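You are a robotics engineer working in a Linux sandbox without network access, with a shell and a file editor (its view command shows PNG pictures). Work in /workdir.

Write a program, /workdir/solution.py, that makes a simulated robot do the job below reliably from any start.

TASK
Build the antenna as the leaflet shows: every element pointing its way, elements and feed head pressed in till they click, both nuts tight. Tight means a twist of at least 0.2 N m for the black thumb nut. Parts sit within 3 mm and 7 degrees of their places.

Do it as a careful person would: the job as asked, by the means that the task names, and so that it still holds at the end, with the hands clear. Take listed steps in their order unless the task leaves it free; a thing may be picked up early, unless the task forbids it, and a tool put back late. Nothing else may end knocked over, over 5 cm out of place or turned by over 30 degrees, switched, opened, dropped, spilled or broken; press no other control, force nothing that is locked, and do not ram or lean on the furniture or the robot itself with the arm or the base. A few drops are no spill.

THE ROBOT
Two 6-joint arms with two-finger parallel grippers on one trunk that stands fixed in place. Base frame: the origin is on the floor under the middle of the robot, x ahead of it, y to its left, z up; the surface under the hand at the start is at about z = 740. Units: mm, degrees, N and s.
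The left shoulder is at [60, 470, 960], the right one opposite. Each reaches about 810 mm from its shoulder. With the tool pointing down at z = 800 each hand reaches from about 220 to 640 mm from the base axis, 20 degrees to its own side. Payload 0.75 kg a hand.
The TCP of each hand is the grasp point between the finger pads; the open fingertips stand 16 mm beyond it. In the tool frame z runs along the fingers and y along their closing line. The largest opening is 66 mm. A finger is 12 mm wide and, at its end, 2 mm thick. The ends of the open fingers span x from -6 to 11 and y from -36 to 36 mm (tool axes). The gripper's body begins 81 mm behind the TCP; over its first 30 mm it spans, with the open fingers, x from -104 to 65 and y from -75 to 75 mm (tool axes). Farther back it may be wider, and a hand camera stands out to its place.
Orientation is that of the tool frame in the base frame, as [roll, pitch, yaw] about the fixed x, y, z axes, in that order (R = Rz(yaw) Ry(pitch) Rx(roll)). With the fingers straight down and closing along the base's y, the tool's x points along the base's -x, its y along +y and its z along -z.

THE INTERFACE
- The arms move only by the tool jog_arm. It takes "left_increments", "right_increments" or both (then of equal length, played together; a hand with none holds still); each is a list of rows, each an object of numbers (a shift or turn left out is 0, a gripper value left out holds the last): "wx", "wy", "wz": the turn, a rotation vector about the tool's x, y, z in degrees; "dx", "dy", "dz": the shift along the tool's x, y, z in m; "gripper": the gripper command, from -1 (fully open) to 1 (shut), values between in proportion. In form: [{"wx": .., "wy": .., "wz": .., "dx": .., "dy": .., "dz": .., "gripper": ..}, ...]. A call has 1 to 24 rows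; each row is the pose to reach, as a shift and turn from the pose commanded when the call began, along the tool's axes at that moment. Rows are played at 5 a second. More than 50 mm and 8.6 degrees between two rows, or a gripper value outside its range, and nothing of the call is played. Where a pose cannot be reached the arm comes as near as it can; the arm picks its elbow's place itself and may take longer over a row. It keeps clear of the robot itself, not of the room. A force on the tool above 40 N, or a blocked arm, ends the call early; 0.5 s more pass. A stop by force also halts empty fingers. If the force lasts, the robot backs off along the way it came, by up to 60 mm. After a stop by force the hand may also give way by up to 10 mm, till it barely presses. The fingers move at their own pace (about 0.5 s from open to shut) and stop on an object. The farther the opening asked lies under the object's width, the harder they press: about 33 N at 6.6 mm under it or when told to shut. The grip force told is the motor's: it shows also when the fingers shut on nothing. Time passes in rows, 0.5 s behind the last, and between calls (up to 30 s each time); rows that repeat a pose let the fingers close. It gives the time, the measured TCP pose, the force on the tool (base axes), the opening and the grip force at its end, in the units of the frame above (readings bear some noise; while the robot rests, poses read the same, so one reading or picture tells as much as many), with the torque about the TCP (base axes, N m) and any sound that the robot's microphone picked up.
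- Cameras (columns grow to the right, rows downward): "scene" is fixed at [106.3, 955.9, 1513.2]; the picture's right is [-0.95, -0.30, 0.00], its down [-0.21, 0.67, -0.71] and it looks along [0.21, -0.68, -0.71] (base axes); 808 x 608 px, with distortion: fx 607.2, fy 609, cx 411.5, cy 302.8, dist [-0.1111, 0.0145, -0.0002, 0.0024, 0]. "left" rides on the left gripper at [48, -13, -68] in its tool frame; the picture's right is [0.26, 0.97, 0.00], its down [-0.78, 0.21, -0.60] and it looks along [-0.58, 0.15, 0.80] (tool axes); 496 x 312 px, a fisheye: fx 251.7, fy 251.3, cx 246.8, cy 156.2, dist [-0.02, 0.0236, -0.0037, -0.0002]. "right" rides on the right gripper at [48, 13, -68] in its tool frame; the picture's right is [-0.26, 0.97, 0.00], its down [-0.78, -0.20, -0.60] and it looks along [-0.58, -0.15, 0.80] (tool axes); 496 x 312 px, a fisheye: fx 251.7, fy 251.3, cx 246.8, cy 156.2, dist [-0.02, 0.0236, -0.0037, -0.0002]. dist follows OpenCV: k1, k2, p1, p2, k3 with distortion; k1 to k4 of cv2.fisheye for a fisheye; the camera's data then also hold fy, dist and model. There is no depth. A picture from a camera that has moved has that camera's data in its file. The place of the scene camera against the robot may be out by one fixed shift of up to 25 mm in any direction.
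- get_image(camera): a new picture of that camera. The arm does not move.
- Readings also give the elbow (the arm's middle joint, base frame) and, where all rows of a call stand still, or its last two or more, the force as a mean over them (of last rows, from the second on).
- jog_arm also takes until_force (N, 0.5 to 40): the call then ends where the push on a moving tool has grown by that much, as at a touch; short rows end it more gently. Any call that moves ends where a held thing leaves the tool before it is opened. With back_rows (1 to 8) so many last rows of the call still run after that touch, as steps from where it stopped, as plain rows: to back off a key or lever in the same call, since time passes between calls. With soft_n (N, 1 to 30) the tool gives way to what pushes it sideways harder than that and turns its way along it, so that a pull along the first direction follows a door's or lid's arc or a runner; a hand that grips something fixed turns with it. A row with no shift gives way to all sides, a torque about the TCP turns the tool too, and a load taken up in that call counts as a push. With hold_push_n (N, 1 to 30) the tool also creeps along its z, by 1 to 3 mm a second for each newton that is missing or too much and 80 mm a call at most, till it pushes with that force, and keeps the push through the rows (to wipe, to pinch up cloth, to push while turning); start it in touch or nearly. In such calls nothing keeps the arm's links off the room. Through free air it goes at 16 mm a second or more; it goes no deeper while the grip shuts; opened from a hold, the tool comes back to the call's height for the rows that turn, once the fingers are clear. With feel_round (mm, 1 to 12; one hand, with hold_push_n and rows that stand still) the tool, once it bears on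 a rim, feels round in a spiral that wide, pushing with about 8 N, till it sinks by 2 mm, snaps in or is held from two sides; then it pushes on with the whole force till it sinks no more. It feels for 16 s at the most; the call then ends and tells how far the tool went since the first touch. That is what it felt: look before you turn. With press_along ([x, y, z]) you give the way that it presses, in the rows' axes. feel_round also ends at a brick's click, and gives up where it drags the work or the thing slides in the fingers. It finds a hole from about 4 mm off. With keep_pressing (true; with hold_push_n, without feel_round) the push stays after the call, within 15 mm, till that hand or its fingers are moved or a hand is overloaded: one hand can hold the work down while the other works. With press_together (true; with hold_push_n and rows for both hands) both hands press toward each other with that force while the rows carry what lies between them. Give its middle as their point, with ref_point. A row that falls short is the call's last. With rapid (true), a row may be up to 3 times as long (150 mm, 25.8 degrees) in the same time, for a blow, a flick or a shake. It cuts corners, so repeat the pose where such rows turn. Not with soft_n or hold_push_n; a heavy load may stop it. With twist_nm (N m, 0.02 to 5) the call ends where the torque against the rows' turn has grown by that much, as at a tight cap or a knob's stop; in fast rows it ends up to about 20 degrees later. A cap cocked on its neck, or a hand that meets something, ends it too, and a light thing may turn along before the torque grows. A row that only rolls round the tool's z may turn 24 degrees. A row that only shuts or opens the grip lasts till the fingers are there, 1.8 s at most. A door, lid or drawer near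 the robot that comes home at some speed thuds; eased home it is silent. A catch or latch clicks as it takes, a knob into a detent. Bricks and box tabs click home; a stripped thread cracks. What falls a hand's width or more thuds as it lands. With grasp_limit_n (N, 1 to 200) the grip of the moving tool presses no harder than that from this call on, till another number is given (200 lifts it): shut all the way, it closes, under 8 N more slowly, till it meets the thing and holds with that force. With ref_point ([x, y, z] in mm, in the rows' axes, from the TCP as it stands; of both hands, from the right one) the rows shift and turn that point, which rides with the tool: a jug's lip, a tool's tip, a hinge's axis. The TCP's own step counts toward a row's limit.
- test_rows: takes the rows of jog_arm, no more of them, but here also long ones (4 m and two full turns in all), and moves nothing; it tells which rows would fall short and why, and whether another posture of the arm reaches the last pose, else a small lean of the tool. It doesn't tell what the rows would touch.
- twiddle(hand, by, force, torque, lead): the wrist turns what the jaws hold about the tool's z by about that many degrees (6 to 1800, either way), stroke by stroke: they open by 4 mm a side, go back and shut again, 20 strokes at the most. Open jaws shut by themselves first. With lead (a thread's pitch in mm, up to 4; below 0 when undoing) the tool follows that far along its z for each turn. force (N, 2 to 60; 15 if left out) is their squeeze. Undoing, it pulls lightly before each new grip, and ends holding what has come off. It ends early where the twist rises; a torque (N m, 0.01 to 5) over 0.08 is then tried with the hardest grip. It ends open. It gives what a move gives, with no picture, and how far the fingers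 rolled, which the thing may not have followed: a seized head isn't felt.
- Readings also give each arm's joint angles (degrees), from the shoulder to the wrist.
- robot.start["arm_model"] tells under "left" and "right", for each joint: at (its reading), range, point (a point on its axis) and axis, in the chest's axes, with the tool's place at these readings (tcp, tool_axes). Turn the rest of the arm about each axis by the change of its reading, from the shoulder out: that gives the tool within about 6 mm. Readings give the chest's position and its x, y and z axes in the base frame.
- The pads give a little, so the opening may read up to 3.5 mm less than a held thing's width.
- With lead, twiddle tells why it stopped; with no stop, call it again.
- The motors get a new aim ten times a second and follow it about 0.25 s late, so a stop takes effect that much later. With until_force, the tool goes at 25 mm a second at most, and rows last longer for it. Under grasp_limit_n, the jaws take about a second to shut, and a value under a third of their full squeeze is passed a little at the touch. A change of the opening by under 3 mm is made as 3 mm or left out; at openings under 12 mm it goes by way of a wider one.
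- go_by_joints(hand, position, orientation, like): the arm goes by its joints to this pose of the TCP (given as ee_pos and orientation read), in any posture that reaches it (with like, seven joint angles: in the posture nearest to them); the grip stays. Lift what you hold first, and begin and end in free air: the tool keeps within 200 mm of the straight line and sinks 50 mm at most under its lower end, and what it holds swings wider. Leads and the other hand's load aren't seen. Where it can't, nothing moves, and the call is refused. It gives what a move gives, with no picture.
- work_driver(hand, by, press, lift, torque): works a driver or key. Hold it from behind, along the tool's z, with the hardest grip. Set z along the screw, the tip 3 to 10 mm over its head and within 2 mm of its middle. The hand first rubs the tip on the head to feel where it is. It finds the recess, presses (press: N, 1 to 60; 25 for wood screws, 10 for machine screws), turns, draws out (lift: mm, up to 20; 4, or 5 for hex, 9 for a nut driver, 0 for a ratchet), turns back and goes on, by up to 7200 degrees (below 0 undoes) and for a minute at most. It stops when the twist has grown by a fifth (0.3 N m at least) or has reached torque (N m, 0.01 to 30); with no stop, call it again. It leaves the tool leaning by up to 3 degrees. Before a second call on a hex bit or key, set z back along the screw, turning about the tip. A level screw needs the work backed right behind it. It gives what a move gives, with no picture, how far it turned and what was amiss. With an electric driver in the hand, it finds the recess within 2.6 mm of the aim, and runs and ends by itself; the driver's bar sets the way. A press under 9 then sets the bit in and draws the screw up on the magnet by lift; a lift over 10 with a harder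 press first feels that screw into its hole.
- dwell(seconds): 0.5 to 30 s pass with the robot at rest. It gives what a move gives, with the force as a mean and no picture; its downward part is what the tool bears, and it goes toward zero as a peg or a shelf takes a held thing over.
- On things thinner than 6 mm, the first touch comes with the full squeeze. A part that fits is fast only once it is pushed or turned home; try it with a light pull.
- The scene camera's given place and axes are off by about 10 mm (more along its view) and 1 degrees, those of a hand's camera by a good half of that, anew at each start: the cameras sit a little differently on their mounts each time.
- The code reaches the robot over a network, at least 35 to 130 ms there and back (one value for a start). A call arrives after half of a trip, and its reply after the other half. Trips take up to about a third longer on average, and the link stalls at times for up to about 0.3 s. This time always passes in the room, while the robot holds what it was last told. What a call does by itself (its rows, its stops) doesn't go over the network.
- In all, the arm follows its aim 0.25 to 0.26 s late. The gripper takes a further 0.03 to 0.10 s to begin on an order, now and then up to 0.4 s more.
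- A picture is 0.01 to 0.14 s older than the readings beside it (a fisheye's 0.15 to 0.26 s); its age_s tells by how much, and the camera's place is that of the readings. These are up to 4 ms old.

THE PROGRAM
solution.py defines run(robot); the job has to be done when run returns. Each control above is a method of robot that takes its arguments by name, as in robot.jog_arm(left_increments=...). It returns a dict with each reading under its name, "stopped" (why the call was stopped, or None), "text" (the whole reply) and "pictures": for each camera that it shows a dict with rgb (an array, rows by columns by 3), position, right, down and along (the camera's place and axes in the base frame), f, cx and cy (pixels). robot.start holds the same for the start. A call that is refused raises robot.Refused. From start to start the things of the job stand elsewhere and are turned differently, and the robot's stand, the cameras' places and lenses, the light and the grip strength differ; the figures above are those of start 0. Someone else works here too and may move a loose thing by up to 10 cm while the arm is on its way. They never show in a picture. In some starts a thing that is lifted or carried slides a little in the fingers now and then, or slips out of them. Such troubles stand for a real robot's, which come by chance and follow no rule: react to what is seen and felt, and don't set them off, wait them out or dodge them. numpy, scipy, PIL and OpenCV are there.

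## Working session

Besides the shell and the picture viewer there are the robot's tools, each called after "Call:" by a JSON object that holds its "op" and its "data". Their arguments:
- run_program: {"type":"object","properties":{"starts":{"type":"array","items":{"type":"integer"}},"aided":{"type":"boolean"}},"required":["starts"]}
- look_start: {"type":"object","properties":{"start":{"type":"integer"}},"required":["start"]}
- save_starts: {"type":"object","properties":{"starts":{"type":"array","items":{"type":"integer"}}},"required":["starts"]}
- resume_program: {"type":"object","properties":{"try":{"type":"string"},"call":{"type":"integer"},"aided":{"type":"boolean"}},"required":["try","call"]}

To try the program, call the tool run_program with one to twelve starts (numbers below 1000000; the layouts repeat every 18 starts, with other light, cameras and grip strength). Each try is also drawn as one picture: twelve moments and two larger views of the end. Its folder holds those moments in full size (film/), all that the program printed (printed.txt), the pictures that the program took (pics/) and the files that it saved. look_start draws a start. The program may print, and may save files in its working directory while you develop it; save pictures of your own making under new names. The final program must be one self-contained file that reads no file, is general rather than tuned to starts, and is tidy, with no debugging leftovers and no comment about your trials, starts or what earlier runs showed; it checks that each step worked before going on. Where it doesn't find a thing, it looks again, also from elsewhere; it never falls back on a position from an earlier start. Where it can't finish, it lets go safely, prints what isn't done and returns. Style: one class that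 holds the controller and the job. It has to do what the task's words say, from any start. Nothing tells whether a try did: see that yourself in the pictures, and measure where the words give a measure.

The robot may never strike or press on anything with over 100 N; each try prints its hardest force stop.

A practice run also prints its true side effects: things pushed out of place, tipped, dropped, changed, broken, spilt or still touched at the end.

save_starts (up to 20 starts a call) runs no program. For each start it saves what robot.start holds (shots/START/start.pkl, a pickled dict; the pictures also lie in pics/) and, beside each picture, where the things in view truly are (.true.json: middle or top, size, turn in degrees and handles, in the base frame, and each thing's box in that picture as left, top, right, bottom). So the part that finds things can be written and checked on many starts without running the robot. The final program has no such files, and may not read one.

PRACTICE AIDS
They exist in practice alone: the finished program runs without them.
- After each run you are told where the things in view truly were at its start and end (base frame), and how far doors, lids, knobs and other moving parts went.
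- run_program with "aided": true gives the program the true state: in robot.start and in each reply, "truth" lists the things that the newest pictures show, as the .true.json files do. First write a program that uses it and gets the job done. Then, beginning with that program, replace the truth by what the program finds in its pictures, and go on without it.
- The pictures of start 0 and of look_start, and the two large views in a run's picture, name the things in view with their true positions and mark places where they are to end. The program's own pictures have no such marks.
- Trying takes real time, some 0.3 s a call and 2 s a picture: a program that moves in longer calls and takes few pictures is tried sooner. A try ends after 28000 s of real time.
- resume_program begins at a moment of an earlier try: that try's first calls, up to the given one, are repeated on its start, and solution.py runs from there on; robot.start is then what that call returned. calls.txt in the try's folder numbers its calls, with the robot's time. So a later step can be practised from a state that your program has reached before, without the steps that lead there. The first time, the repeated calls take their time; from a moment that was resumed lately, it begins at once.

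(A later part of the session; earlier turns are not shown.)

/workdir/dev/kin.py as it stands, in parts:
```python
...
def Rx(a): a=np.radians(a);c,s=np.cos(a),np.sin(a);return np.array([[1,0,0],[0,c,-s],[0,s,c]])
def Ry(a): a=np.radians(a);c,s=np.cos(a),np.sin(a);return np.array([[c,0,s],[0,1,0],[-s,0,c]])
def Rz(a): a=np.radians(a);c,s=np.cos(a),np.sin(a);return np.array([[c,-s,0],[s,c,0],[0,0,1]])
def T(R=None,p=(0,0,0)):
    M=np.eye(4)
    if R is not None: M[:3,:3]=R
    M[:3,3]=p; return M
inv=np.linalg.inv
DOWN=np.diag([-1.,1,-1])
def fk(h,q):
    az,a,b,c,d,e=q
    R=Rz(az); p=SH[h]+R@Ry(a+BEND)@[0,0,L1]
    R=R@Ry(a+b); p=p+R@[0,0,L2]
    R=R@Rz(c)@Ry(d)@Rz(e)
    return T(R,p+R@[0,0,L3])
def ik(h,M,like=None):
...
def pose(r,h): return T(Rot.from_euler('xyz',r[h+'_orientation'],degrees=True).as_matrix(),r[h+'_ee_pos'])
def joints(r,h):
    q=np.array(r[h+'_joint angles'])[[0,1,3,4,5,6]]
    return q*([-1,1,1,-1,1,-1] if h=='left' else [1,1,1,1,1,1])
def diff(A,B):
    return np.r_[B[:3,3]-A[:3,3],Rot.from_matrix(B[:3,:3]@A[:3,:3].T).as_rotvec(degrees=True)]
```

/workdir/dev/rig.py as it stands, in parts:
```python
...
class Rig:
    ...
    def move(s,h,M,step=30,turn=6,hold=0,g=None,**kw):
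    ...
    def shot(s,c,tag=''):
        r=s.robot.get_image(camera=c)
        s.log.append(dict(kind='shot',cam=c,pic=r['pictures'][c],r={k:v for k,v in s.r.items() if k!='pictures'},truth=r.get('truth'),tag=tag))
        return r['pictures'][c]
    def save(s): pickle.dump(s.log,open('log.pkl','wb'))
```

```bash
cd /workdir; python - <<'EOF'
import json,numpy as np,cv2
c=json.load(open('/workdir/shots/0/pics/000_scene.json'))
R=np.array([c['right'],c['down'],c['along']]);K=np.array([[c['f'],0,c['cx']],[0,c['fy'],c['cy']],[0,0,1]])
def hit(u,v,z):
    u=(u+.5)/3-.5+60;v=(v+.5)/3-.5+70
    x=cv2.undistortPoints(np.array([[[u,v]]],float),K,np.array(c['dist']))[0,0]
    d=R.T@np.r_[x,1];p=np.array(c['position']);return (p+d*(z-p[2])/d[2]).round(1)
for p in [(1078,884),(1086,864),(1105,811),(1134,739),(1156,678),(1176,626),(1194,582),(1208,541),(1221,506),(1235,470),(1239,460)]: print(hit(*p,768))
print()
for p in [(737,783),(746,760),(776,711),(816,642),(849,585),(877,536),(902,494),(924,456),(944,421),(968,381)]: print(hit(*p,790))
print('rack',[hit(*p,760) for p in [(636,927),(774,963),(652,1211),(499,1166),(647,971),(718,990),(603,1049),(676,1069),(557,1132),(632,1154)]])
print('rack2',[hit(*p,760) for p in [(974,267),(1072,283),(904,374),(987,288),(1036,295),(964,322),(1016,331)]])
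print('plate',[hit(*p,745) for p in [(748,820),(832,835),(998,508)]])
print('wood',[hit(*p,748) for p in [(1013,1021),(1105,1045),(1033,1247),(936,1224),(1041,1082),(1002,1184)]])
print('wood2',[hit(*p,748) for p in [(1315,340),(1368,350),(1326,444),(1259,432)]])
print('holder',[hit(*p,758) for p in [(1105,492),(1160,499),(1146,540),(1087,531),(1123,514)]])
EOF
cat > solution.py <<'EOF'
import sys; sys.path.insert(0,'/workdir/dev')
from rig import *
def run(robot):
    g=Rig(robot)
    rng=np.random.default_rng(1)
    tr=[t for t in robot.start['truth'] if t['name']=='upper boom'] if isinstance(robot.start['truth'],list) else [t for t in robot.start['truth']['things'] if t['name']=='upper boom']
    c=np.array(tr[0]['centre'])+[200,20,0]
    g.move('right',T(DOWN,[250,-330,1050]))
    for h,other in (('left','right'),('right','left')):
        s=1 if h=='left' else -1
        for op in [-1,-.6,-.2,.2,.5,.8,1,-1]:
            g.move(h,T(DOWN,[330,s*330,900]),g=op,hold=3); g.shot(h,'finger')
        n=0
        while n<26:
            yaw=rng.uniform(-170,170); R=Rz(yaw)@Ry(rng.uniform(-35,20))@Rx(rng.uniform(-15,15))@DOWN
            target=np.array([c[0],c[1]+rng.uniform(-140,140) if h=='left' else c[1]-rng.uniform(60,160),790])
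            look=R@np.array([-.58,.15*s,.8]); p=target-look*rng.uniform(70,170)
            M=T(R,p); q=ik(h,M)
            if q is None or q[1]>62 or q[2]<20 or abs(q[3])>60 or abs(q[5])>160 or q[4]>120 or p[2]<875 or look[2]>-.6 or p[0]>560: continue
            q0=ik(h,g.cmd[h]); k=int(np.ceil(max(abs(q-q0))/40))
            for i in range(1,k+1):
                W=fk(h,q0+(q-q0)*i/k)
                if i<k: W[2,3]=max(W[2,3],890)
                g.move(h,W)
            g.shot(h,'boom'); n+=1
        q=ik(h,T(DOWN,[250,s*400,1000])); q0=ik(h,g.cmd[h])
        for i in range(1,6): g.move(h,fk(h,q0+(q-q0)*i/5))
    g.shot('scene')
    g.save()
EOF
```

```text
[278.2 371.  768. ]
[278.1 356.7 768. ]
[279.1 317.6 768. ]
[278.7 260.6 768. ]
[279.8 209.1 768. ]
[280.1 162.2 768. ]
[279.7 120.  768. ]
[281.   79.2 768. ]
[281.5  42.5 768. ]
[281.7   2.8 768. ]
[281.6  -8.6 768. ]

[468.9 377.2 790. ]
[471.3 360.1 790. ]
[470.7 320.6 790. ]
[471.2 261.7 790. ]
[471.7 209.5 790. ]
[472.4 161.8 790. ]
[472.4 118.4 790. ]
[472.9  77.3 790. ]
[473.6  37.5 790. ]
[473.6 -10.5 790. ]
rack [array([492.5, 463. , 760. ]), array([413.7, 462. , 760. ]), array([411., 611., 760.]), array([491. , 612.8, 760. ]), array([474.2, 487. , 760. ]), array([434.2, 486.5, 760. ]), array([473.9, 537.2, 760. ]), array([434. , 536.4, 760. ]), array([473.3, 587.2, 760. ]), array([433.4, 586.5, 760. ])]
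rack2 [array([ 535.4, -195.4,  760. ]), array([ 456.2, -196. ,  760. ]), array([535.6, -45.1, 760. ]), array([ 515.9, -170. ,  760. ]), array([ 477.3, -171.8,  760. ]), array([ 517. , -120.9,  760. ]), array([ 476.3, -121. ,  760. ])]
plate [array([473.8, 365. , 745. ]), array([424.4, 360.9, 745. ]), array([428.5,  61.1, 745. ])]
wood [array([288.2, 450.7, 748. ]), array([239.6, 450.6, 748. ]), array([239.7, 567.6, 748. ]), array([286.3, 570.1, 748. ]), array([263.5, 481. , 748. ]), array([263.8, 540.8, 748. ])]
wood2 [array([ 266. , -194.5,  748. ]), array([ 225.8, -193.7,  748. ]), array([232.9, -70.6, 748. ]), array([280.4, -69.9, 748. ])]
holder [array([360.8,  39.1, 758. ]), array([324. ,  35.3, 758. ]), array([321.7,  78.5, 758. ]), array([360.5,  81.3, 758. ]), array([343.1,  57.6, 758. ])]
```

Call:
{"op": "run_program", "data": {"starts": [0,7], "aided": true}}

```text
start 0: the program ran to its end; ended at 279 s after 223 calls; force stops 0; side effects: none; picture: runs/004_start0/film.png
truly, at the start (base frame, mm): upper boom middle [268.0, 174.0, 758.0], turned -90.0 degrees; red antenna element middle [568.0, 428.0, 747.0], turned 74.0 degrees; red antenna element middle [595.0, -278.0, 747.0], turned -4.0 degrees; orange antenna element middle [579.0, 236.0, 747.0], turned 180.0 degrees; orange antenna element middle [404.0, -77.0, 761.0], turned 89.0 degrees; yellow antenna element middle [206.0, 367.0, 747.0], turned -98.0 degrees; yellow antenna element middle [494.0, 118.0, 752.0], turned -75.0 degrees; green antenna element middle [369.0, 593.0, 747.0], turned -87.0 degrees; green antenna element middle [431.0, -7.0, 747.0], turned -158.0 degrees; blue antenna element middle [543.0, 315.0, 747.0], turned 141.0 degrees; blue antenna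 element middle [315.0, -173.0, 747.0], turned -91.0 degrees; purple antenna element middle [248.0, 598.0, 748.0], turned -170.0 degrees; purple antenna element middle [589.0, 21.0, 748.0], turned -87.0 degrees; brass spacer middle [258.0, 646.0, 750.0], turned -179.0 degrees; white spacer middle [352.0, 327.0, 750.0], turned 5.0 degrees; black thumb nut middle [260.0, -161.0, 756.0], turned 130.0 degrees
truly, at the end (base frame, mm): upper boom middle [268.0, 174.0, 758.0], turned -90.0 degrees; red antenna element middle [568.0, 428.0, 747.0], turned 74.0 degrees; red antenna element middle [595.0, -278.0, 747.0], turned -4.0 degrees; orange antenna element middle [579.0, 236.0, 747.0], turned 180.0 degrees; orange antenna element middle [404.0, -77.0, 761.0], turned 89.0 degrees; yellow antenna element middle [206.0, 367.0, 747.0], turned -98.0 degrees; yellow antenna element middle [494.0, 118.0, 752.0], turned -75.0 degrees; green antenna element middle [369.0, 593.0, 747.0], turned -87.0 degrees; green antenna element middle [431.0, -7.0, 747.0], turned -158.0 degrees; blue antenna element middle [543.0, 315.0, 747.0], turned 141.0 degrees; blue antenna element middle [315.0, -173.0, 747.0], turned -91.0 degrees; purple antenna element middle [248.0, 598.0, 748.0], turned -170.0 degrees; purple antenna element middle [589.0, 21.0, 748.0], turned -87.0 degrees; brass spacer middle [258.0, 646.0, 750.0], turned -179.0 degrees; white spacer middle [352.0, 327.0, 750.0], turned 5.0 degrees; black thumb nut middle [260.0, -161.0, 756.0], turned 130.0 degrees

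start 7: the program ran to its end; ended at 279 s after 229 calls; force stops 0; side effects: none; picture: runs/004_start7/film.png
truly, at the start (base frame, mm): upper boom middle [230.0, 69.0, 758.0], turned -90.0 degrees; red antenna element middle [536.0, 475.0, 760.0], turned -90.0 degrees; red antenna element middle [520.0, -77.0, 747.0], turned -177.0 degrees; orange antenna element middle [336.0, 251.0, 747.0], turned -48.0 degrees; orange antenna element middle [573.0, 129.0, 747.0], turned 99.0 degrees; yellow antenna element middle [513.0, 425.0, 761.0], turned -90.0 degrees; yellow antenna element middle [356.0, -107.0, 747.0], turned -180.0 degrees; green antenna element middle [546.0, 287.0, 747.0], turned 93.0 degrees; green antenna element middle [478.0, -250.0, 762.0], turned -88.0 degrees; blue antenna element middle [462.0, 564.0, 747.0], turned -14.0 degrees; blue antenna element middle [557.0, -200.0, 747.0], turned -175.0 degrees; purple antenna element middle [362.0, 553.0, 748.0], turned 53.0 degrees; purple antenna element middle [576.0, -141.0, 748.0], turned 3.0 degrees; brass spacer middle [230.0, 415.0, 750.0], turned -76.0 degrees; white spacer middle [327.0, 414.0, 758.0], turned 115.0 degrees; black thumb nut middle [370.0, 68.0, 748.0], turned -106.0 degrees
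truly, at the end (base frame, mm): upper boom middle [230.0, 69.0, 758.0], turned -90.0 degrees; red antenna element middle [536.0, 475.0, 760.0], turned -90.0 degrees; red antenna element middle [520.0, -77.0, 747.0], turned -177.0 degrees; orange antenna element middle [336.0, 251.0, 747.0], turned -48.0 degrees; orange antenna element middle [573.0, 129.0, 747.0], turned 99.0 degrees; yellow antenna element middle [513.0, 425.0, 761.0], turned -90.0 degrees; yellow antenna element middle [356.0, -107.0, 747.0], turned -180.0 degrees; green antenna element middle [546.0, 287.0, 747.0], turned 93.0 degrees; green antenna element middle [478.0, -250.0, 762.0], turned -88.0 degrees; blue antenna element middle [462.0, 564.0, 747.0], turned -14.0 degrees; blue antenna element middle [557.0, -200.0, 747.0], turned -175.0 degrees; purple antenna element middle [362.0, 553.0, 748.0], turned 53.0 degrees; purple antenna element middle [576.0, -141.0, 748.0], turned 3.0 degrees; brass spacer middle [230.0, 415.0, 750.0], turned -76.0 degrees; white spacer middle [327.0, 414.0, 758.0], turned 115.0 degrees; black thumb nut middle [370.0, 68.0, 748.0], turned -106.0 degrees
```

```bash
cd /workdir/dev; cat > mont.py <<'EOF'
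import cv2, numpy as np
def mont(ims,cols,path='/workdir/v/a.png',s=1,rgb=True):
    ims=[cv2.resize(np.ascontiguousarray(i),None,fx=s,fy=s,interpolation=cv2.INTER_CUBIC if s>1 else cv2.INTER_AREA) if s!=1 else i for i in ims]
    H=max(i.shape[0] for i in ims); W=max(i.shape[1] for i in ims)
    ims=[cv2.copyMakeBorder(np.ascontiguousarray(i),0,H-i.shape[0],0,W-i.shape[1],0) for i in ims]
    while len(ims)%cols: ims.append(ims[0]*0)
    m=np.vstack([np.hstack(ims[k:k+cols]) for k in range(0,len(ims),cols)])
    cv2.imwrite(path,m[...,::-1] if rgb else m)
EOF
python - <<'EOF'
import pickle; from mont import *
L=pickle.load(open('../runs/004_start0/log.pkl','rb'))
S=[l for l in L if l['kind']=='shot']
F=[l for l in S if l['tag']=='finger']
print([l['r'][l['cam']+'_gripper_width'] for l in F])
g=lambda im:(255*(im/255.)**.6).astype('uint8')
mont([g(F[i]['pic']['rgb']) for i in (0,2,4,6)],2,s=1.7)
B=[l for l in S if l['tag']=='boom']
mont([l['pic']['rgb'] for l in B[:6]+B[26:29]],3,'/workdir/v/b.png')
EOF
```

```text
[65.9, 53.1, 40.0, 26.0, 16.9, 6.0, 0.0, 65.7, 65.9, 53.1, 40.0, 26.0, 16.9, 6.0, 0.0, 65.7]
```

View /workdir/v/a.png

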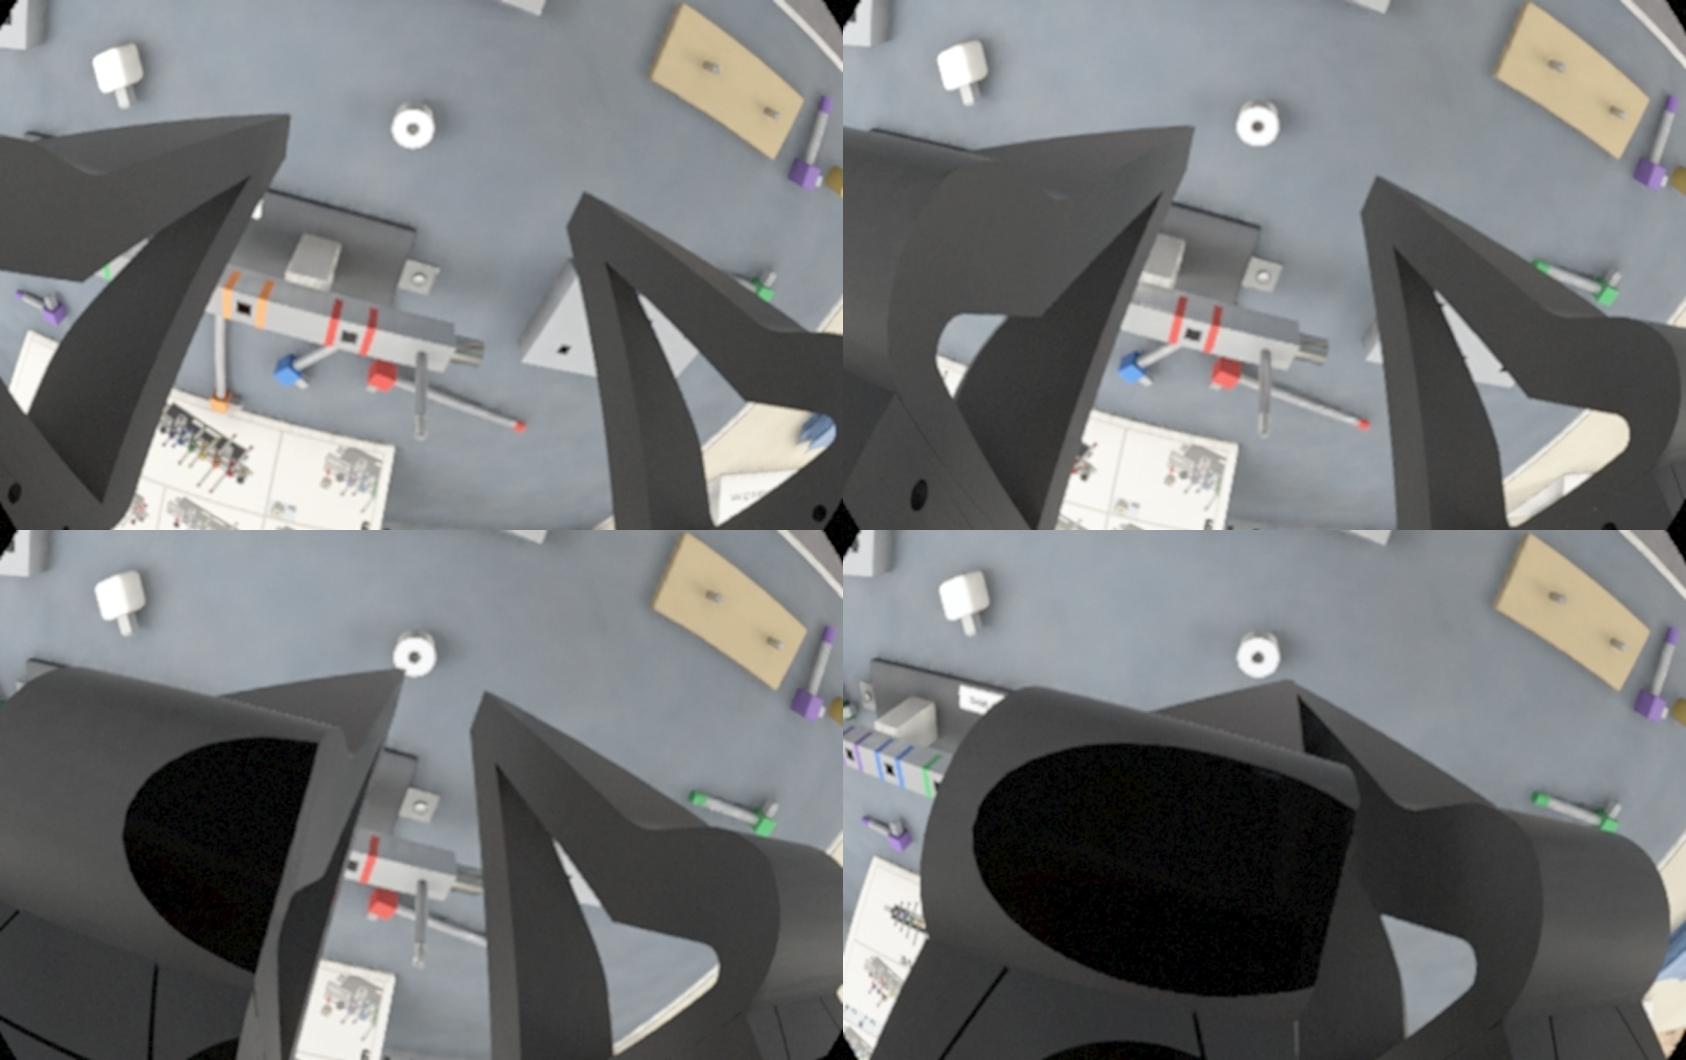

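View /workdir/v/b.png

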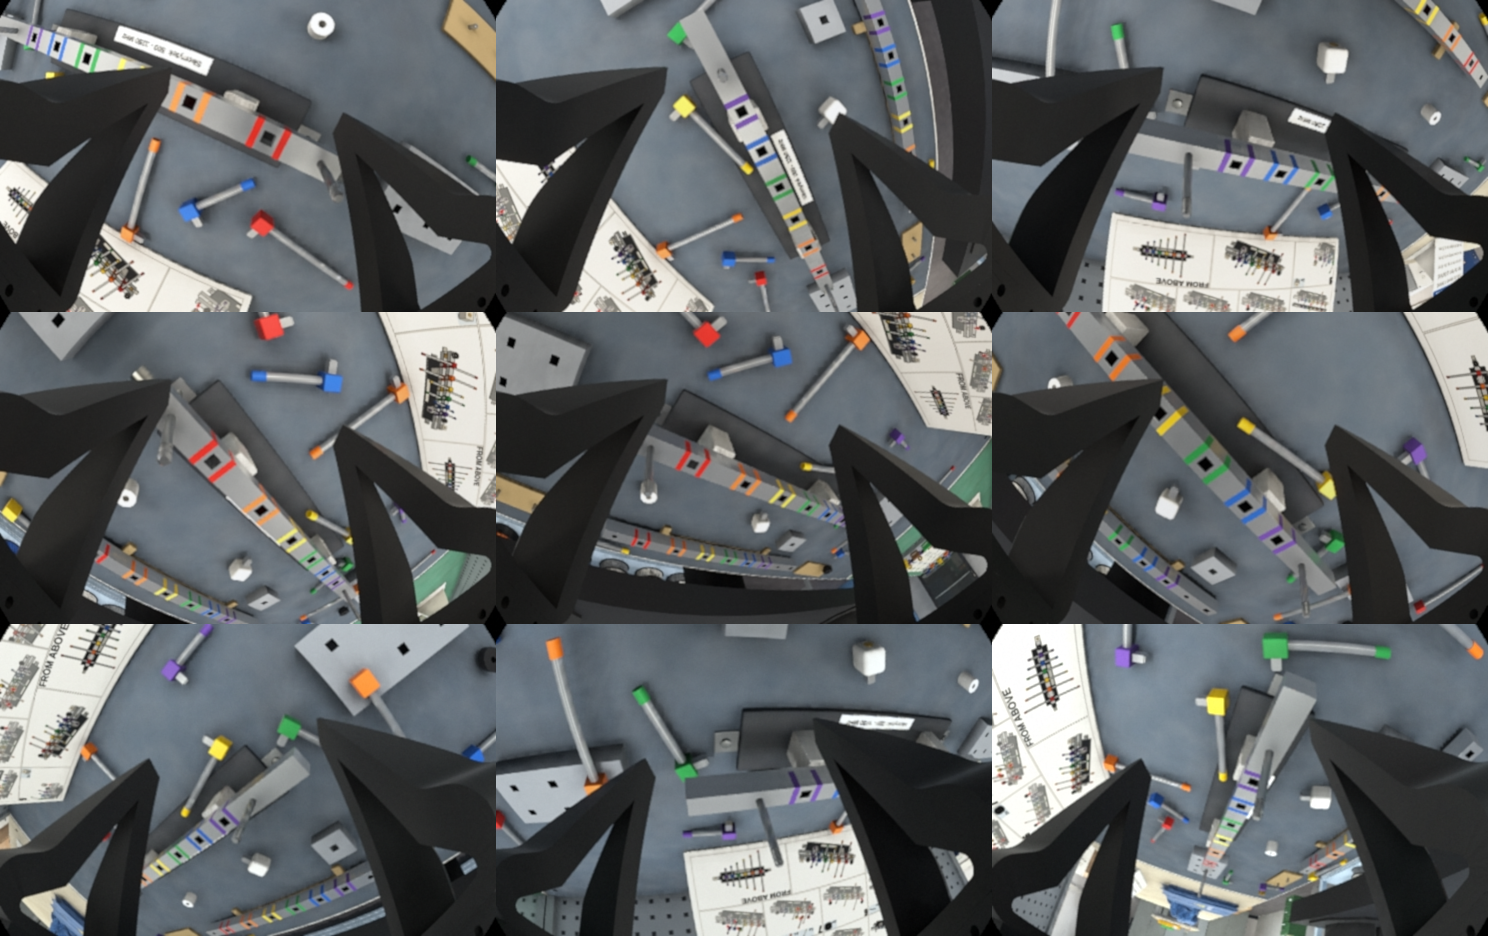

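```bash
cd /workdir/dev; cat > vis0.py <<'EOF'
import numpy as np, cv2
from scipy.spatial import ConvexHull
from scipy.ndimage import map_coordinates
from kin import *
np.set_printoptions(precision=2,suppress=True,linewidth=200)
def cam_pose(p): 
    U,_,V=np.linalg.svd(np.array([p['right'],p['down'],p['along']]).T); return T(U@V,p['position'])
def ap(M,P): return np.asarray(P)@M[:3,:3].T+M[:3,3]
def proj(c,P):
    P=np.asarray(P,float);k=c['dist']
    if c['model']=='fisheye':
        r=np.hypot(P[...,0],P[...,1])+1e-9; t=np.minimum(np.arctan2(r,P[...,2]),1.6); t2=t*t
        s=t*(1+t2*(k[0]+t2*(k[1]+t2*(k[2]+t2*k[3]))))/r; x,y=P[...,0]*s,P[...,1]*s
    else:
        a,b=P[...,0]/P[...,2],P[...,1]/P[...,2]; r2=np.minimum(a*a+b*b,2); s=1+r2*(k[0]+r2*(k[1]+r2*k[4]))
        x=a*s+2*k[2]*a*b+k[3]*(r2+2*a*a); y=b*s+k[2]*(r2+2*b*b)+2*k[3]*a*b
    return np.stack([c['f']*x+c['cx'],c['fy']*y+c['cy']],-1)
def rays(c,uv):
    K=np.array([[c['f'],0,c['cx']],[0,c['fy'],c['cy']],[0,0,1]]);uv=np.asarray(uv,float).reshape(-1,1,2)
    x=(cv2.fisheye.undistortPoints(uv,K,np.array(c['dist'],float)) if c['model']=='fisheye' else cv2.undistortPoints(uv,K,np.array(c['dist'],float)))[:,0]
    d=np.c_[x,np.ones(len(x))]; return d/np.linalg.norm(d,axis=1,keepdims=True)
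def ex(x): return T(Rot.from_rotvec(x[3:6],degrees=True).as_matrix(),x[:3])
def lg(M): return np.r_[M[:3,3],Rot.from_matrix(M[:3,:3]).as_rotvec(degrees=True)]
def samp(im,uv):
    return cv2.remap(im,uv[...,0].astype('f4').reshape(len(uv),-1),uv[...,1].astype('f4').reshape(len(uv),-1),cv2.INTER_LINEAR,borderMode=cv2.BORDER_REPLICATE).reshape(uv.shape[:-1]+im.shape[2:])
EOF
cat > e1.py <<'EOF'
from vis0 import *; from mont import *
import pickle,sys
from scipy.optimize import least_squares
# socket centres as blobs inside colour bands -> PnP, then edge refinement
S=np.array([39.2,97,149,196,238.5,279])
HUE=[0,27,53,135,217,268]
def maps(rgb):
    hsv=cv2.cvtColor(rgb.astype('f4')/255,cv2.COLOR_RGB2HSV)
    return [np.clip(1.5-abs((hsv[...,0]-h+180)%360-180)/[10,10,10,30,15,20][i],0,1)*np.clip((hsv[...,1]-.35)/.15,0,1)*(hsv[...,2]>.2) for i,h in enumerate(HUE)]
def edges(par):
    S,b0,b1,hw=par[:6],par[6],par[7],par[8]
    P=[];N=[];K=[]
    for i,s in enumerate(S):
        for x in np.linspace(-7.5,7.5,6):
            for sg in(-1,1):
                P+= [[x,-s+sg*b0,0],[x,-s+sg*b1,0]];N+=[[0,-sg,0],[0,sg,0]];K+=[i,i]
        for t in np.linspace(-.6,.6,4):
            for sg in(-1,1):
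                P+=[[t*hw,-s+sg*hw,0],[sg*hw,-s+t*hw,0]];N+=[[0,sg,0],[sg,0,0]];K+=[6,6]
    return np.array(P,float),np.array(N,float),np.array(K)
W=np.array([[1,-.5,-.5],[1,0,-1],[.5,.5,-1],[-.7,1,-.3],[-1,0,1],[0,-1,1],[-.33,-.33,-.33]])
def match(pic,X,par,R):
    P,N,K=edges(par);u=proj(pic,ap(X,P));Tn=np.cross(N,[0,0,1]);t=proj(pic,ap(X,P+.1*Tn))-u;n=np.c_[-t[:,1],t[:,0]];n/=np.linalg.norm(n,axis=1)[:,None]
    n*=np.sign(((proj(pic,ap(X,P+.1*N))-u)*n).sum(1))[:,None]
    s=np.arange(-R-1,R+1.01,.5);pr=(samp(pic['rgb'].astype('f4'),u[:,None]+n[:,None]*s[None,:,None])*W[K][:,None]).sum(-1)
    g=pr[:,:-2]-pr[:,2:];j=g[:,1:-1].argmax(1)+1;a=np.arange(len(j));gm,g0,gp=g[a,j-1],g[a,j],g[a,j+1]
    d=s[j+1]+.5*np.clip(.5*(gm-gp)/np.minimum(gm-2*g0+gp,-1e-3),-1,1)
    dist=np.linalg.norm(ap(X,P),axis=1)
    ok=(g0>10)&(u[:,0]>3)&(u[:,0]<492)&(u[:,1]>3)&(u[:,1]<308)&(dist<260)&(pic['dark'][np.clip(u[:,1],0,311).astype(int),np.clip(u[:,0],0,495).astype(int)]==0)
    return ok,u+n*d[:,None],n
def run(path,B):
  L=[l for l in pickle.load(open(path,'rb')) if l['kind']=='shot']
  par=np.r_[S,9,14,4.5];out=[];ims=[]
  for h in('left','right'):
    V=[l for l in L if l['tag']=='boom' and l['cam']==h]
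    dark=cv2.dilate((np.median([l['pic']['rgb'].max(2) for l in V],axis=0)<62).astype('u1'),np.ones((7,7)))
    for l in V:
        pic=l['pic'];pic['dark']=dark;C=cam_pose(pic);X=inv(C)@B;M=np.stack([cv2.GaussianBlur(m.astype('f4'),(0,0),2.5) for m in maps(pic['rgb'])],-1)
        P=np.array([[x,-s+sg*11.5,0] for s in S for sg in(-1,1) for x in(-7,0,7)]);K=np.repeat(range(6),6)
        best=(-1,)
        for roll in np.arange(-8,8.1,2):
          for dz in(-12,0,12):
            g=np.array([[0,0,dz,a,b,roll] for a in np.arange(-8,8.1,.8) for b in np.arange(-8,8.1,.8)])
            Q=np.einsum('nij,kj->nki',Rot.from_rotvec(g[:,3:],degrees=True).as_matrix(),ap(X,P))+g[:,None,:3]
            sc=samp(M,proj(pic,Q))[:,np.arange(36),K].sum(1)
            if sc.max()>best[0]: best=(sc.max(),g[sc.argmax()])
        X=ex(best[1])@X
        for R in(5,4,3,2,2):
            ok,m,n=match(pic,X,par,R);P=edges(par)[0]
            f=lambda x:np.r_[((proj(pic,ap(ex(x)@X,P))-m)*n).sum(1)[ok],x*.02]
            r=least_squares(f,np.zeros(6),loss='cauchy',f_scale=.4);X=ex(r.x)@X
        l.update(X=X,ok=ok,m=m,n=n,res=np.median(abs(r.fun)))
        if ok.sum()>60 and l['res']<.45: out.append(l)
  return out,par
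if __name__=='__main__':
  A={}
  for name,B in(('004_start0',T(None,[462,353,790])),('004_start7',T(None,[424,248,790]))):
    out,par=run(f'../runs/{name}/log.pkl',B);print(len(out))
    for it in range(3):
        def f(x):
            p=np.r_[par[0],x[:4],par[5],x[4:7]];P=edges(p)[0]
            return np.concatenate([((proj(l['pic'],ap(ex(x[7+6*i:13+6*i])@l['X'],P))-l['m'])*l['n']).sum(1)[l['ok']] for i,l in enumerate(out)])
        r=least_squares(f,np.r_[par[1:5],par[6:],np.zeros(6*len(out))],loss='cauchy',f_scale=.3,max_nfev=6)
        par=np.r_[par[0],r.x[:4],par[5],r.x[4:7]]
        for i,l in enumerate(out):
            l['X']=ex(r.x[7+6*i:13+6*i])@l['X'];l['ok'],l['m'],l['n']=match(l['pic'],l['X'],par,2)
        print(par,np.median(abs(r.fun)))
    A[name]=(out,B)
  pickle.dump(A,open('e1.pkl','wb'))
EOF
time python e1.py
```

```text
9
[ 39.2   97.95 148.91 195.65 237.7  279.     7.65  12.55   4.23] 0.3084730899555499
[ 39.2   97.95 148.91 195.65 237.7  279.     7.65  12.55   4.23] 0.3770074603491101
[ 39.2   97.95 148.91 195.65 237.7  279.     7.65  12.55   4.23] 0.3770074603491101
10
[ 39.2   99.11 149.5  196.29 238.32 279.     7.83  12.59   4.15] 0.3456823442284515
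[ 39.2   97.78 147.08 194.66 237.87 279.     7.41  12.21   4.1 ] 0.28467783537246094
[ 39.2   97.64 147.06 194.23 237.44 279.     7.42  12.24   4.01] 0.2634443846444735
real	0m12.684s
user	0m13.315s
sys	0m0.268s
```

```bash
cd /workdir/dev; sed -i 's/par=np.r_\[S,9,14,4.5\]/par=np.r_[S,7.5,12.5,4.2]/; s/S=np.array(\[39.2,97,149,196,238.5,279\])/S=np.array([39.2,97.6,148.5,195.3,237.8,279])/; s/sg\*11.5/sg*10/; s/max_nfev=6/max_nfev=15,x_scale="jac"/' e1.py; sed -i "s/if ok.sum()>60 and l\['res'\]<.45: out.append(l)/if ok.sum()>60 and l['res']<.45: out.append(l)\n        else: print('bad',h,ok.sum(),round(l['res'],2),best[1],end=';')/" e1.py;  time python e1.py
```

```text
bad left 4 0.01 [  0.    0.  -12.    1.6  -3.2   0. ];bad left 131 0.64 [  0.   0. -12.   4.   4.   2.];bad right 40 0.1 [ 0.   0.  12.  -7.2 -2.4  6. ];bad right 44 0.06 [ 0.   0.  12.   1.6  4.8  8. ];bad right 13 0.25 [  0.    0.  -12.    4.8  -8.    8. ];bad right 9 0.04 [ 0.   0.   0.   5.6 -8.   6. ];bad right 30 0.07 [ 0.  0.  0. -0.  4.  0.];bad right 9 0.11 [ 0.   0.  12.   3.2 -8.   8. ];bad right 9 0.1 [ 0.   0.  12.   3.2 -8.   8. ];bad right 39 0.07 [ 0.  0. 12. -0.  4.  4.];bad right 0 0.0 [  0.    0.  -12.    3.2  -8.    8. ];bad right 5 0.01 [  0.    0.  -12.    1.6  -8.    8. ];bad right 0 0.0 [ 0.  0. 12. -0. -8.  8.];bad right 6 0.0 [ 0.  0.  0.  4. -8.  8.];bad right 19 0.05 [  0.    0.  -12.    3.2  -8.    8. ];bad right 42 0.1 [ 0.   0.  12.   0.8  4.   6. ];36
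[ 39.2   97.12 148.84 195.56 238.28 279.     7.21  12.1    4.  ] 0.14470336596796377
[ 39.2   97.13 148.85 195.57 238.28 279.     7.22  12.1    3.99] 0.1518423513736942
[ 39.2   97.11 148.83 195.56 238.28 279.     7.22  12.1    3.99] 0.15088760253612193
bad left 25 0.12 [  0.    0.  -12.    0.8   6.4   8. ];bad left 103 0.62 [  0.    0.  -12.    6.4   8.    6. ];bad right 5 0.08 [  0.    0.  -12.    8.    6.4  -8. ];bad right 0 0.0 [  0.   0. -12.  -8.   8.  -6.];bad right 0 0.0 [ 0.   0.  12.   0.8  8.  -6. ];bad right 34 0.15 [ 0.  0. 12. -8.  8.  4.];bad right 39 0.21 [ 0.   0.   0.  -8.   5.6 -4. ];bad right 48 0.26 [ 0.   0.   0.  -6.4 -6.4 -8. ];bad right 55 0.17 [ 0.  0.  0. -4.  8. -2.];bad right 0 0.0 [ 0.  0. 12. -8.  8. -2.];bad right 34 0.11 [  0.    0.  -12.   -8.    2.4   2. ];bad right 84 0.49 [  0.    0.  -12.    6.4   8.    8. ];bad right 49 0.16 [  0.    0.  -12.   -3.2   8.   -2. ];bad right 41 0.19 [  0.    0.  -12.   -8.    1.6  -2. ];bad right 44 0.17 [  0.   0. -12.   4.   8.   0.];bad right 0 0.0 [ 0.   0.  12.  -8.  -2.4 -8. ];bad right 25 0.16 [ 0.   0.  12.  -8.   6.4 -8. ];bad right 0 0.0 [ 0.   0.  12.  -8.  -1.6 -8. ];bad right 34 0.19 [ 0.   0.  12.  -7.2 -5.6 -6. ];bad right 52 0.14 [  0.    0.  -12.   -3.2   8.    0. ];bad right 4 0.01 [ 0.   0.  12.  -7.2  6.4  4. ];31
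[ 39.2   97.1  148.91 195.62 238.32 279.     7.23  12.07   4.12] 0.1352879949217009
[ 39.2   97.09 148.88 195.59 238.29 279.     7.23  12.07   4.11] 0.13197665858321184
[ 39.2   97.08 148.87 195.58 238.28 279.     7.23  12.07   4.12] 0.1363068628417357
real	0m44.007s
user	0m59.361s
sys	0m0.295s
```

```bash
cd /workdir/dev; cat > e2.py <<'EOF'
from vis0 import *
import pickle
from scipy.optimize import least_squares
A=pickle.load(open('e1.pkl','rb'))
def grav(h,q):
    # potential-energy gradient with rough masses
    def U(q):
        az,a,b,c,d,e=q;R=Rz(az);p1=R@Ry(a+BEND)@[0,0,L1];R2=R@Ry(a+b);p2=p1+R2@[0,0,L2];R3=R2@Rz(c)@Ry(d)@Rz(e)
        return 9.81e-3*(0.8*.65*p1[2]+0.32*(p1+R2@[0,0,100])[2]+0.41*(p1+R2@[0,0,240])[2]+.8*(p2+R3@[-20,0,85])[2])
    return -np.array([(U(q+np.eye(6)[j]*.1)-U(q-np.eye(6)[j]*.1))/np.radians(.2) for j in range(6)])
for name,(out,B) in A.items():
  for h in('left',):
    V=[l for l in out if l['cam']==h]
    Q=[ik(h,pose(l['r'],h),joints(l['r'],h)) for l in V]; G=[grav(h,q) for q in Q]
    X0=[inv(pose(l['r'],h))@cam_pose(l['pic']) for l in V]
    print(name,h,len(V),'mount spread',np.std([lg(x) for x in X0],axis=0))
    def res(x,mode):
        Bx=T(Rz(x[3]),B[:3,3]+np.r_[x[:2],0]);o=[]
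        for l,q,g,x0 in zip(V,Q,G,X0):
            dq=x[10:16]*(mode>0)+(mode>1)*x[16:22]*g+(mode>2)*x[22:28]*np.tanh(g/.03)
            Tt=fk(h,q+dq);C=Tt@x0@ex(x[4:10]);Cm=Bx@inv(l['X'])
            o.append(diff(Tt,Cm@inv(x0@ex(x[4:10]))))
        return np.array(o)
    for mode in range(4):
        r=least_squares(lambda x:np.r_[(res(x,mode)*[1,1,1,2,2,2]).ravel(),x*np.r_[.02,.02,1,.1,.15,.15,.15,1.5,1.5,1.5,[.3]*6,[.3]*12]],np.zeros(28),loss='soft_l1')
        print(mode,'rms',np.sqrt((res(r.x,mode)**2).mean(0)),'B',r.x[:4],'cam',r.x[4:10],'\n   dq',r.x[10:16],'flex',r.x[16:22],'play',r.x[22:])
    for e,q,g in list(zip(res(r.x,3),Q,G))[:10]: print(e,q.round(),g)
EOF
python e2.py
```

```text
004_start0 left 24 mount spread [0.66 0.48 0.22 0.08 0.08 0.13]
0 rms [7.61 6.04 5.2  4.01 3.31 1.65] B [-10.15  11.96  -0.    -0.78] cam [-2.73 -1.7  17.32  0.51  0.4  -1.91] 
   dq [0. 0. 0. 0. 0. 0.] flex [0. 0. 0. 0. 0. 0.] play [0. 0. 0. 0. 0. 0.]
1 rms [6.02 5.46 5.76 3.46 3.25 1.93] B [-6.85 31.4   0.    3.3 ] cam [-2.79  5.68  5.03 -0.12 -0.26 -0.21] 
   dq [ 3.56  1.33  0.56 -1.76 -1.84 -1.94] flex [0. 0. 0. 0. 0. 0.] play [0. 0. 0. 0. 0. 0.]
2 rms [5.73 5.29 4.68 3.48 3.19 1.94] B [-2.98 27.49  0.    2.81] cam [-2.66  7.24  3.29 -0.12 -0.21 -0.17] 
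   dq [ 3.24  5.13 -0.24 -1.71 -1.54 -1.82] flex [ 0.   -0.34 -0.17 -0.87  0.06 -0.97] play [0. 0. 0. 0. 0. 0.]
3 rms [5.66 5.26 4.68 3.47 3.22 1.93] B [-3.12 26.88  0.    2.77] cam [-2.69  7.55  2.81 -0.11 -0.21 -0.17] 
   dq [ 3.16  2.63 -0.13 -1.71 -1.66 -1.82] flex [-0.   -0.35 -0.16 -1.17  1.59 -0.1 ] play [-0.    2.63 -0.13  0.01 -0.24 -0.19]
[ 0.47 14.16 -7.79 -9.7   1.57 -2.32] [-15.  23.  93. -17.  76. -14.] [-0.    6.75  3.24  0.12 -0.02 -0.03]
[-0.83  0.11 -0.14  0.05  0.08 -0.58] [-42.  51.  35. -12.  97. -91.] [-0.    9.03  3.6  -0.01 -0.03  0.01]
[-0.85 -0.68 -0.3  -0.13 -0.52  0.38] [-57.  41.  62.  10.  82. -63.] [-0.    8.45  3.56 -0.24  0.01  0.02]
[-1.   -0.72 -0.86 -0.22 -0.99  0.12] [-16.  15. 107.   4.  43. 124.] [-0.    5.87  3.14  0.08  0.08  0.03]
[ 0.68 -1.88  1.16  0.88  0.25 -1.08] [ -9.  24.  87. -13.  63. 158.] [-0.    6.88  3.36  0.19 -0.07  0.04]
[ 1.65  1.16 -0.4  -0.2   0.21  0.59] [-38.  44.  58.  13.  84. 108.] [-0.    8.49  3.45 -0.   -0.11 -0.02]
[ 0.33 -0.57  0.87 -0.06  0.6   0.06] [ -46.   47.   50.    9.   95. -100.] [-0.    8.68  3.44 -0.26 -0.17  0.03]
[ 0.07 -0.71 -0.14  0.26 -0.2   0.03] [-41.  47.  50.  -8.  93. -69.] [-0.    8.78  3.54 -0.05 -0.06  0.02]
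[-2.22 -0.76 -2.87  0.11 -3.21  0.65] [-29.   2. 124.  13.  45.  25.] [-0.    4.6   3.2  -0.02  0.23  0.04]
[ 1.04  0.01 -0.99  0.03  0.96 -0.36] [ -32.   53.   41.   -5.   98. -120.] [-0.    8.95  3.41 -0.08 -0.21  0.03]
004_start7 left 24 mount spread [0.43 0.65 0.22 0.08 0.06 0.07]
0 rms [57.83  2.96  8.49  2.7  25.83  2.21] B [24.55 13.25  0.   -0.66] cam [-5.02 -4.9  11.22  1.19  0.12 -1.9 ] 
   dq [0. 0. 0. 0. 0. 0.] flex [0. 0. 0. 0. 0. 0.] play [0. 0. 0. 0. 0. 0.]
1 rms [56.22  2.98 10.8   1.57 24.7   2.4 ] B [27.58 21.88  0.    0.53] cam [-3.78 -1.75  5.47  0.52  0.25  0.2 ] 
   dq [ 2.1   0.62  0.7  -3.   -0.45  0.08] flex [0. 0. 0. 0. 0. 0.] play [0. 0. 0. 0. 0. 0.]
2 rms [53.96  2.79 10.92  1.58 24.83  2.41] B [28.5  18.8  -0.    0.32] cam [-3.18  2.18 -2.38  0.65  0.28  0.21] 
   dq [ 1.71  5.76 -4.03 -2.86 -1.3  -0.06] flex [-0.   -0.53  1.34 -1.75 -4.79  0.43] play [0. 0. 0. 0. 0. 0.]
3 rms [53.66  2.68 10.75  1.6  24.91  2.41] B [28.75 19.43  0.    0.42] cam [-3.13  1.96 -2.25  0.71  0.27  0.2 ] 
   dq [ 1.81  2.88 -1.92 -2.89 -1.26 -0.04] flex [ 0.   -0.53  1.27 -4.71 -5.28  0.08] play [-0.    2.88 -1.92  0.41  0.06  0.11]
[34.81  6.34 12.2   0.49 18.43 -7.04] [-29.  23.  93. -19.  73. -27.] [-0.    6.79  3.29  0.11  0.02 -0.03]
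[-1.66  0.88 -0.39 -0.53  0.01  0.51] [-33.  16. 105.   9.  46. 105.] [-0.    6.05  3.2   0.06  0.1   0.03]
[-1.22  0.21  0.4   0.2  -0.36 -0.32] [-23.  22.  89. -10.  59. 143.] [-0.    6.76  3.4   0.19 -0.01  0.04]
[-4.48  8.9   5.68 -7.48 -3.97  2.27] [-48.  60.  26.  12. 102. 101.] [-0.    9.34  3.51  0.02 -0.11 -0.03]
[-0.09  0.76 -1.19 -0.15 -2.14  0.11] [-47.   8. 116.  16.  51.   7.] [-0.    5.27  3.26 -0.08  0.2   0.04]
[-0.33  2.18 -2.5  -0.55 -1.66 -0.47] [-46.  37.  66.   1.  96.  -7.] [-0.    8.09  3.48 -0.03 -0.06  0.01]
[26.74  0.82  0.38 -0.71  6.86 -4.6 ] [-38.  35.  71.   3.  96.  28.] [-0.    7.82  3.37  0.04 -0.12 -0.02]
[184.94  -2.04  25.66   0.65  83.71   1.12] [-63.  41.  61.  14.  86. -87.] [-0.    8.36  3.48 -0.31 -0.08  0.02]
[ 0.89  0.59  0.69 -0.24 -0.54  0.44] [-42.  25.  90.  19.  63.  95.] [-0.    6.93  3.33 -0.04  0.01  0.  ]
[-0.04 -0.07 -5.4   0.39  0.36 -0.71] [ -37.   54.   32.  -15.   94. -141.] [-0.    9.1   3.49  0.07 -0.13  0.03]
```

```bash
cd /workdir/dev; cat > e3.py <<'EOF'
from vis0 import *
import pickle,e1
from scipy.optimize import least_squares
exec(open('e2.py').read().split('for name,(out,B)')[0])
par=np.array([39.2,97.1,148.85,195.57,238.3,279,7.22,12.1,4.05]);P=e1.edges(par)[0]
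for name,(out,B) in A.items():
  for h in('left','right'):
    V=[l for l in out if l['cam']==h]
    Q=[ik(h,pose(l['r'],h),joints(l['r'],h)) for l in V]; G=[grav(h,q) for q in Q]
    X0=np.median([inv(pose(l['r'],h))@cam_pose(l['pic']) for l in V],axis=0)
    def Xs(x,mode):
        Bx=T(Rz(x[3]),B[:3,3]+np.r_[x[:2],0]);o=[]
        for l,q,g in zip(V,Q,G):
            dq=x[10:16]*(mode>0)+(mode>1)*x[16:22]*g+(mode>2)*x[22:28]*np.tanh(g/.02)
            o.append(inv(fk(h,q+dq)@X0@ex(x[4:10]))@Bx)
        return o
    def res(x,mode): return [((proj(l['pic'],ap(X,P[l['ok']]))-l['m'][l['ok']])*l['n'][l['ok']]).sum(1) for l,X in zip(V,Xs(x,mode))]
    x=np.zeros(28)
    for mode in (1,2,3):
        pr=np.r_[.02,.02,1,.5,.2,.2,.2,1.5,1.5,1.5,[.5]*6,[1]*12]
        r=least_squares(lambda x:np.r_[np.concatenate(res(x,mode))*.2,x*pr*.3],x,loss='cauchy',f_scale=.4 if mode>1 else 1,max_nfev=30);x=r.x
        print(name,h,mode,'B',r.x[:4],'cam',r.x[4:10],'\n   dq',r.x[10:16],'flex',r.x[16:22],'play',r.x[22:],'\n  ',np.array([np.sqrt((e**2).mean()) for e in res(x,mode)]).round(1))
EOF
time python e3.py
```

```text
004_start0 left 1 B [-10.74   9.96   0.    -0.36] cam [-4.04  6.93  7.25  0.59  0.28  0.06] 
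   dq [ 0.28  1.15  0.76 -1.36 -1.9  -1.59] flex [0. 0. 0. 0. 0. 0.] play [0. 0. 0. 0. 0. 0.] 
   [5.6 1.9 0.9 2.9 1.6 2.4 1.4 1.1 4.3 1.3 3.4 5.7 0.8 2.1 0.5 2.4 0.4 1.9 1.2 1.8 3.7 4.4 1.1 1.8]
004_start0 left 2 B [-6.75  7.48 -0.   -0.32] cam [-2.34  3.16  9.77 -0.19 -0.28 -0.36] 
   dq [ 0.26  3.35  1.22 -1.33 -0.74 -1.65] flex [-0.   -0.2  -0.71  1.04  2.34 -0.02] play [0. 0. 0. 0. 0. 0.] 
   [5.7 0.3 0.8 0.4 0.7 0.4 0.8 0.5 0.6 0.7 2.9 5.1 0.7 0.6 0.6 2.2 0.9 0.5 0.5 0.5 2.8 3.6 0.5 0.3]
004_start0 left 3 B [-7.06  7.53  0.   -0.32] cam [-2.4   3.23  9.48 -0.2  -0.26 -0.34] 
   dq [ 0.26  2.92  1.04 -1.35 -0.81 -1.68] flex [-0.   -0.2  -0.69  1.25  2.65 -0.12] play [-0.    0.36  0.23 -0.06 -0.07  0.17] 
   [5.7 0.4 0.6 0.5 0.5 0.3 0.7 0.4 0.7 0.6 3.1 5.1 0.6 0.5 0.5 2.2 0.9 0.5 0.4 0.5 2.8 3.7 0.5 0.3]
004_start0 right 1 B [-4.77 13.18 -0.   -0.05] cam [ 4.95 -7.03  7.61 -0.68 -0.1  -0.41] 
   dq [-0.2   0.13  1.5  -0.31 -2.17 -1.83] flex [0. 0. 0. 0. 0. 0.] play [0. 0. 0. 0. 0. 0.] 
   [0.8 0.8 0.6 0.7 0.4 1.  0.6 1.2 0.7 1.  0.7 0.7]
004_start0 right 2 B [-4.35 16.75  0.   -0.28] cam [ 5.42 -5.34  3.97 -0.81 -0.18 -0.45] 
   dq [ 0.    3.83 -3.32 -0.33 -1.73 -1.53] flex [-0.   -0.27  0.9  -0.91 -1.94  0.01] play [0. 0. 0. 0. 0. 0.] 
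   [0.7 0.6 0.5 0.5 0.3 0.9 0.6 1.3 0.8 1.  0.7 0.8]
004_start0 right 3 B [-6.26 14.82  0.   -0.39] cam [  5.41 -13.73  12.05  -1.08  -0.25  -0.54] 
   dq [ 0.08  1.   -1.54 -0.43 -0.93 -1.32] flex [-0.   -0.14  0.65 -1.77 -0.3  -0.34] play [-0.    0.23 -0.3   0.5  -0.21  1.09] 
   [0.6 0.6 0.6 0.6 0.3 0.6 0.7 1.  0.5 0.8 0.8 0.8]
004_start7 left 1 B [21.87 15.71  0.   -0.58] cam [ 0.38  0.71  2.73  0.86 -0.82 -0.62] 
   dq [ 0.28  0.64  1.2  -1.88 -0.79 -0.31] flex [0. 0. 0. 0. 0. 0.] play [0. 0. 0. 0. 0. 0.] 
   [3.2 3.6 1.5 8.4 1.6 0.4 4.2 3.8 1.2 1.8 3.1 1.2 4.7 1.2 3.1 5.3 0.8 4.7 1.9 1.  0.7 0.6 1.2 0.3]
004_start7 left 2 B [28.32 11.34  0.   -0.84] cam [-2.38 -6.34 12.5  -0.04 -0.    0.02] 
   dq [ 0.52  2.18 -1.67 -2.15 -0.09 -0.14] flex [ 0.   -0.21  0.34  2.78  3.12 15.45] play [0. 0. 0. 0. 0. 0.] 
   [2.9 1.5 0.7 7.1 0.7 0.6 4.1 5.1 1.  0.8 1.2 0.3 5.7 0.5 2.7 5.3 0.6 5.  0.6 0.4 0.3 0.6 0.9 0.4]
004_start7 left 3 B [26.28 11.19 -0.   -0.73] cam [-2.25 -6.43 12.72  0.03 -0.1  -0.08] 
   dq [ 0.44  1.33 -0.35 -2.31  0.   -0.36] flex [-0.   -0.15  0.04  2.19  2.07 95.85] play [ 0.    0.28 -0.09  0.15  0.11 -2.57] 
   [2.8 1.1 0.6 7.6 0.8 0.6 4.2 5.8 0.9 0.6 0.7 0.3 7.2 0.6 1.9 5.1 0.6 4.9 0.7 0.5 0.4 0.7 0.6 0.3]
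004_start7 right 1 B [23.75 25.83  0.   -0.78] cam [ 5.23 -5.53 10.4  -0.17 -1.13 -0.29] 
   dq [ 1.    1.17 -1.2  -1.26  1.97  6.97] flex [0. 0. 0. 0. 0. 0.] play [0. 0. 0. 0. 0. 0.] 
   [ 1.   0.8  0.9  1.4 20.   5.3  0.9]
004_start7 right 2 B [16.23 25.46 -0.   -0.53] cam [  7.36 -14.    24.86  -1.02  -0.92  -0.3 ] 
   dq [ 0.62  1.79 16.03  0.61  5.56  7.57] flex [ 0.   -0.06 -5.54  8.5  10.27 -0.16] play [0. 0. 0. 0. 0. 0.] 
   [ 0.3  0.6  0.7  0.4 18.5  6.5  0.3]
004_start7 right 3 B [19.82 24.23 -0.   -0.39] cam [ 8.5  -8.72 14.64 -0.77 -1.68 -0.22] 
   dq [ 0.55  1.28 -0.6  -0.05  5.69  7.01] flex [ 0.    0.08 -0.99  9.53  5.8   0.05] play [-0.    0.27 -0.14 -0.33 -0.82 -0.54] 
   [ 0.3  0.5  0.7  0.4 18.7  6.2  0.3]
real	0m7.015s
user	0m13.508s
sys	0m0.072s
```

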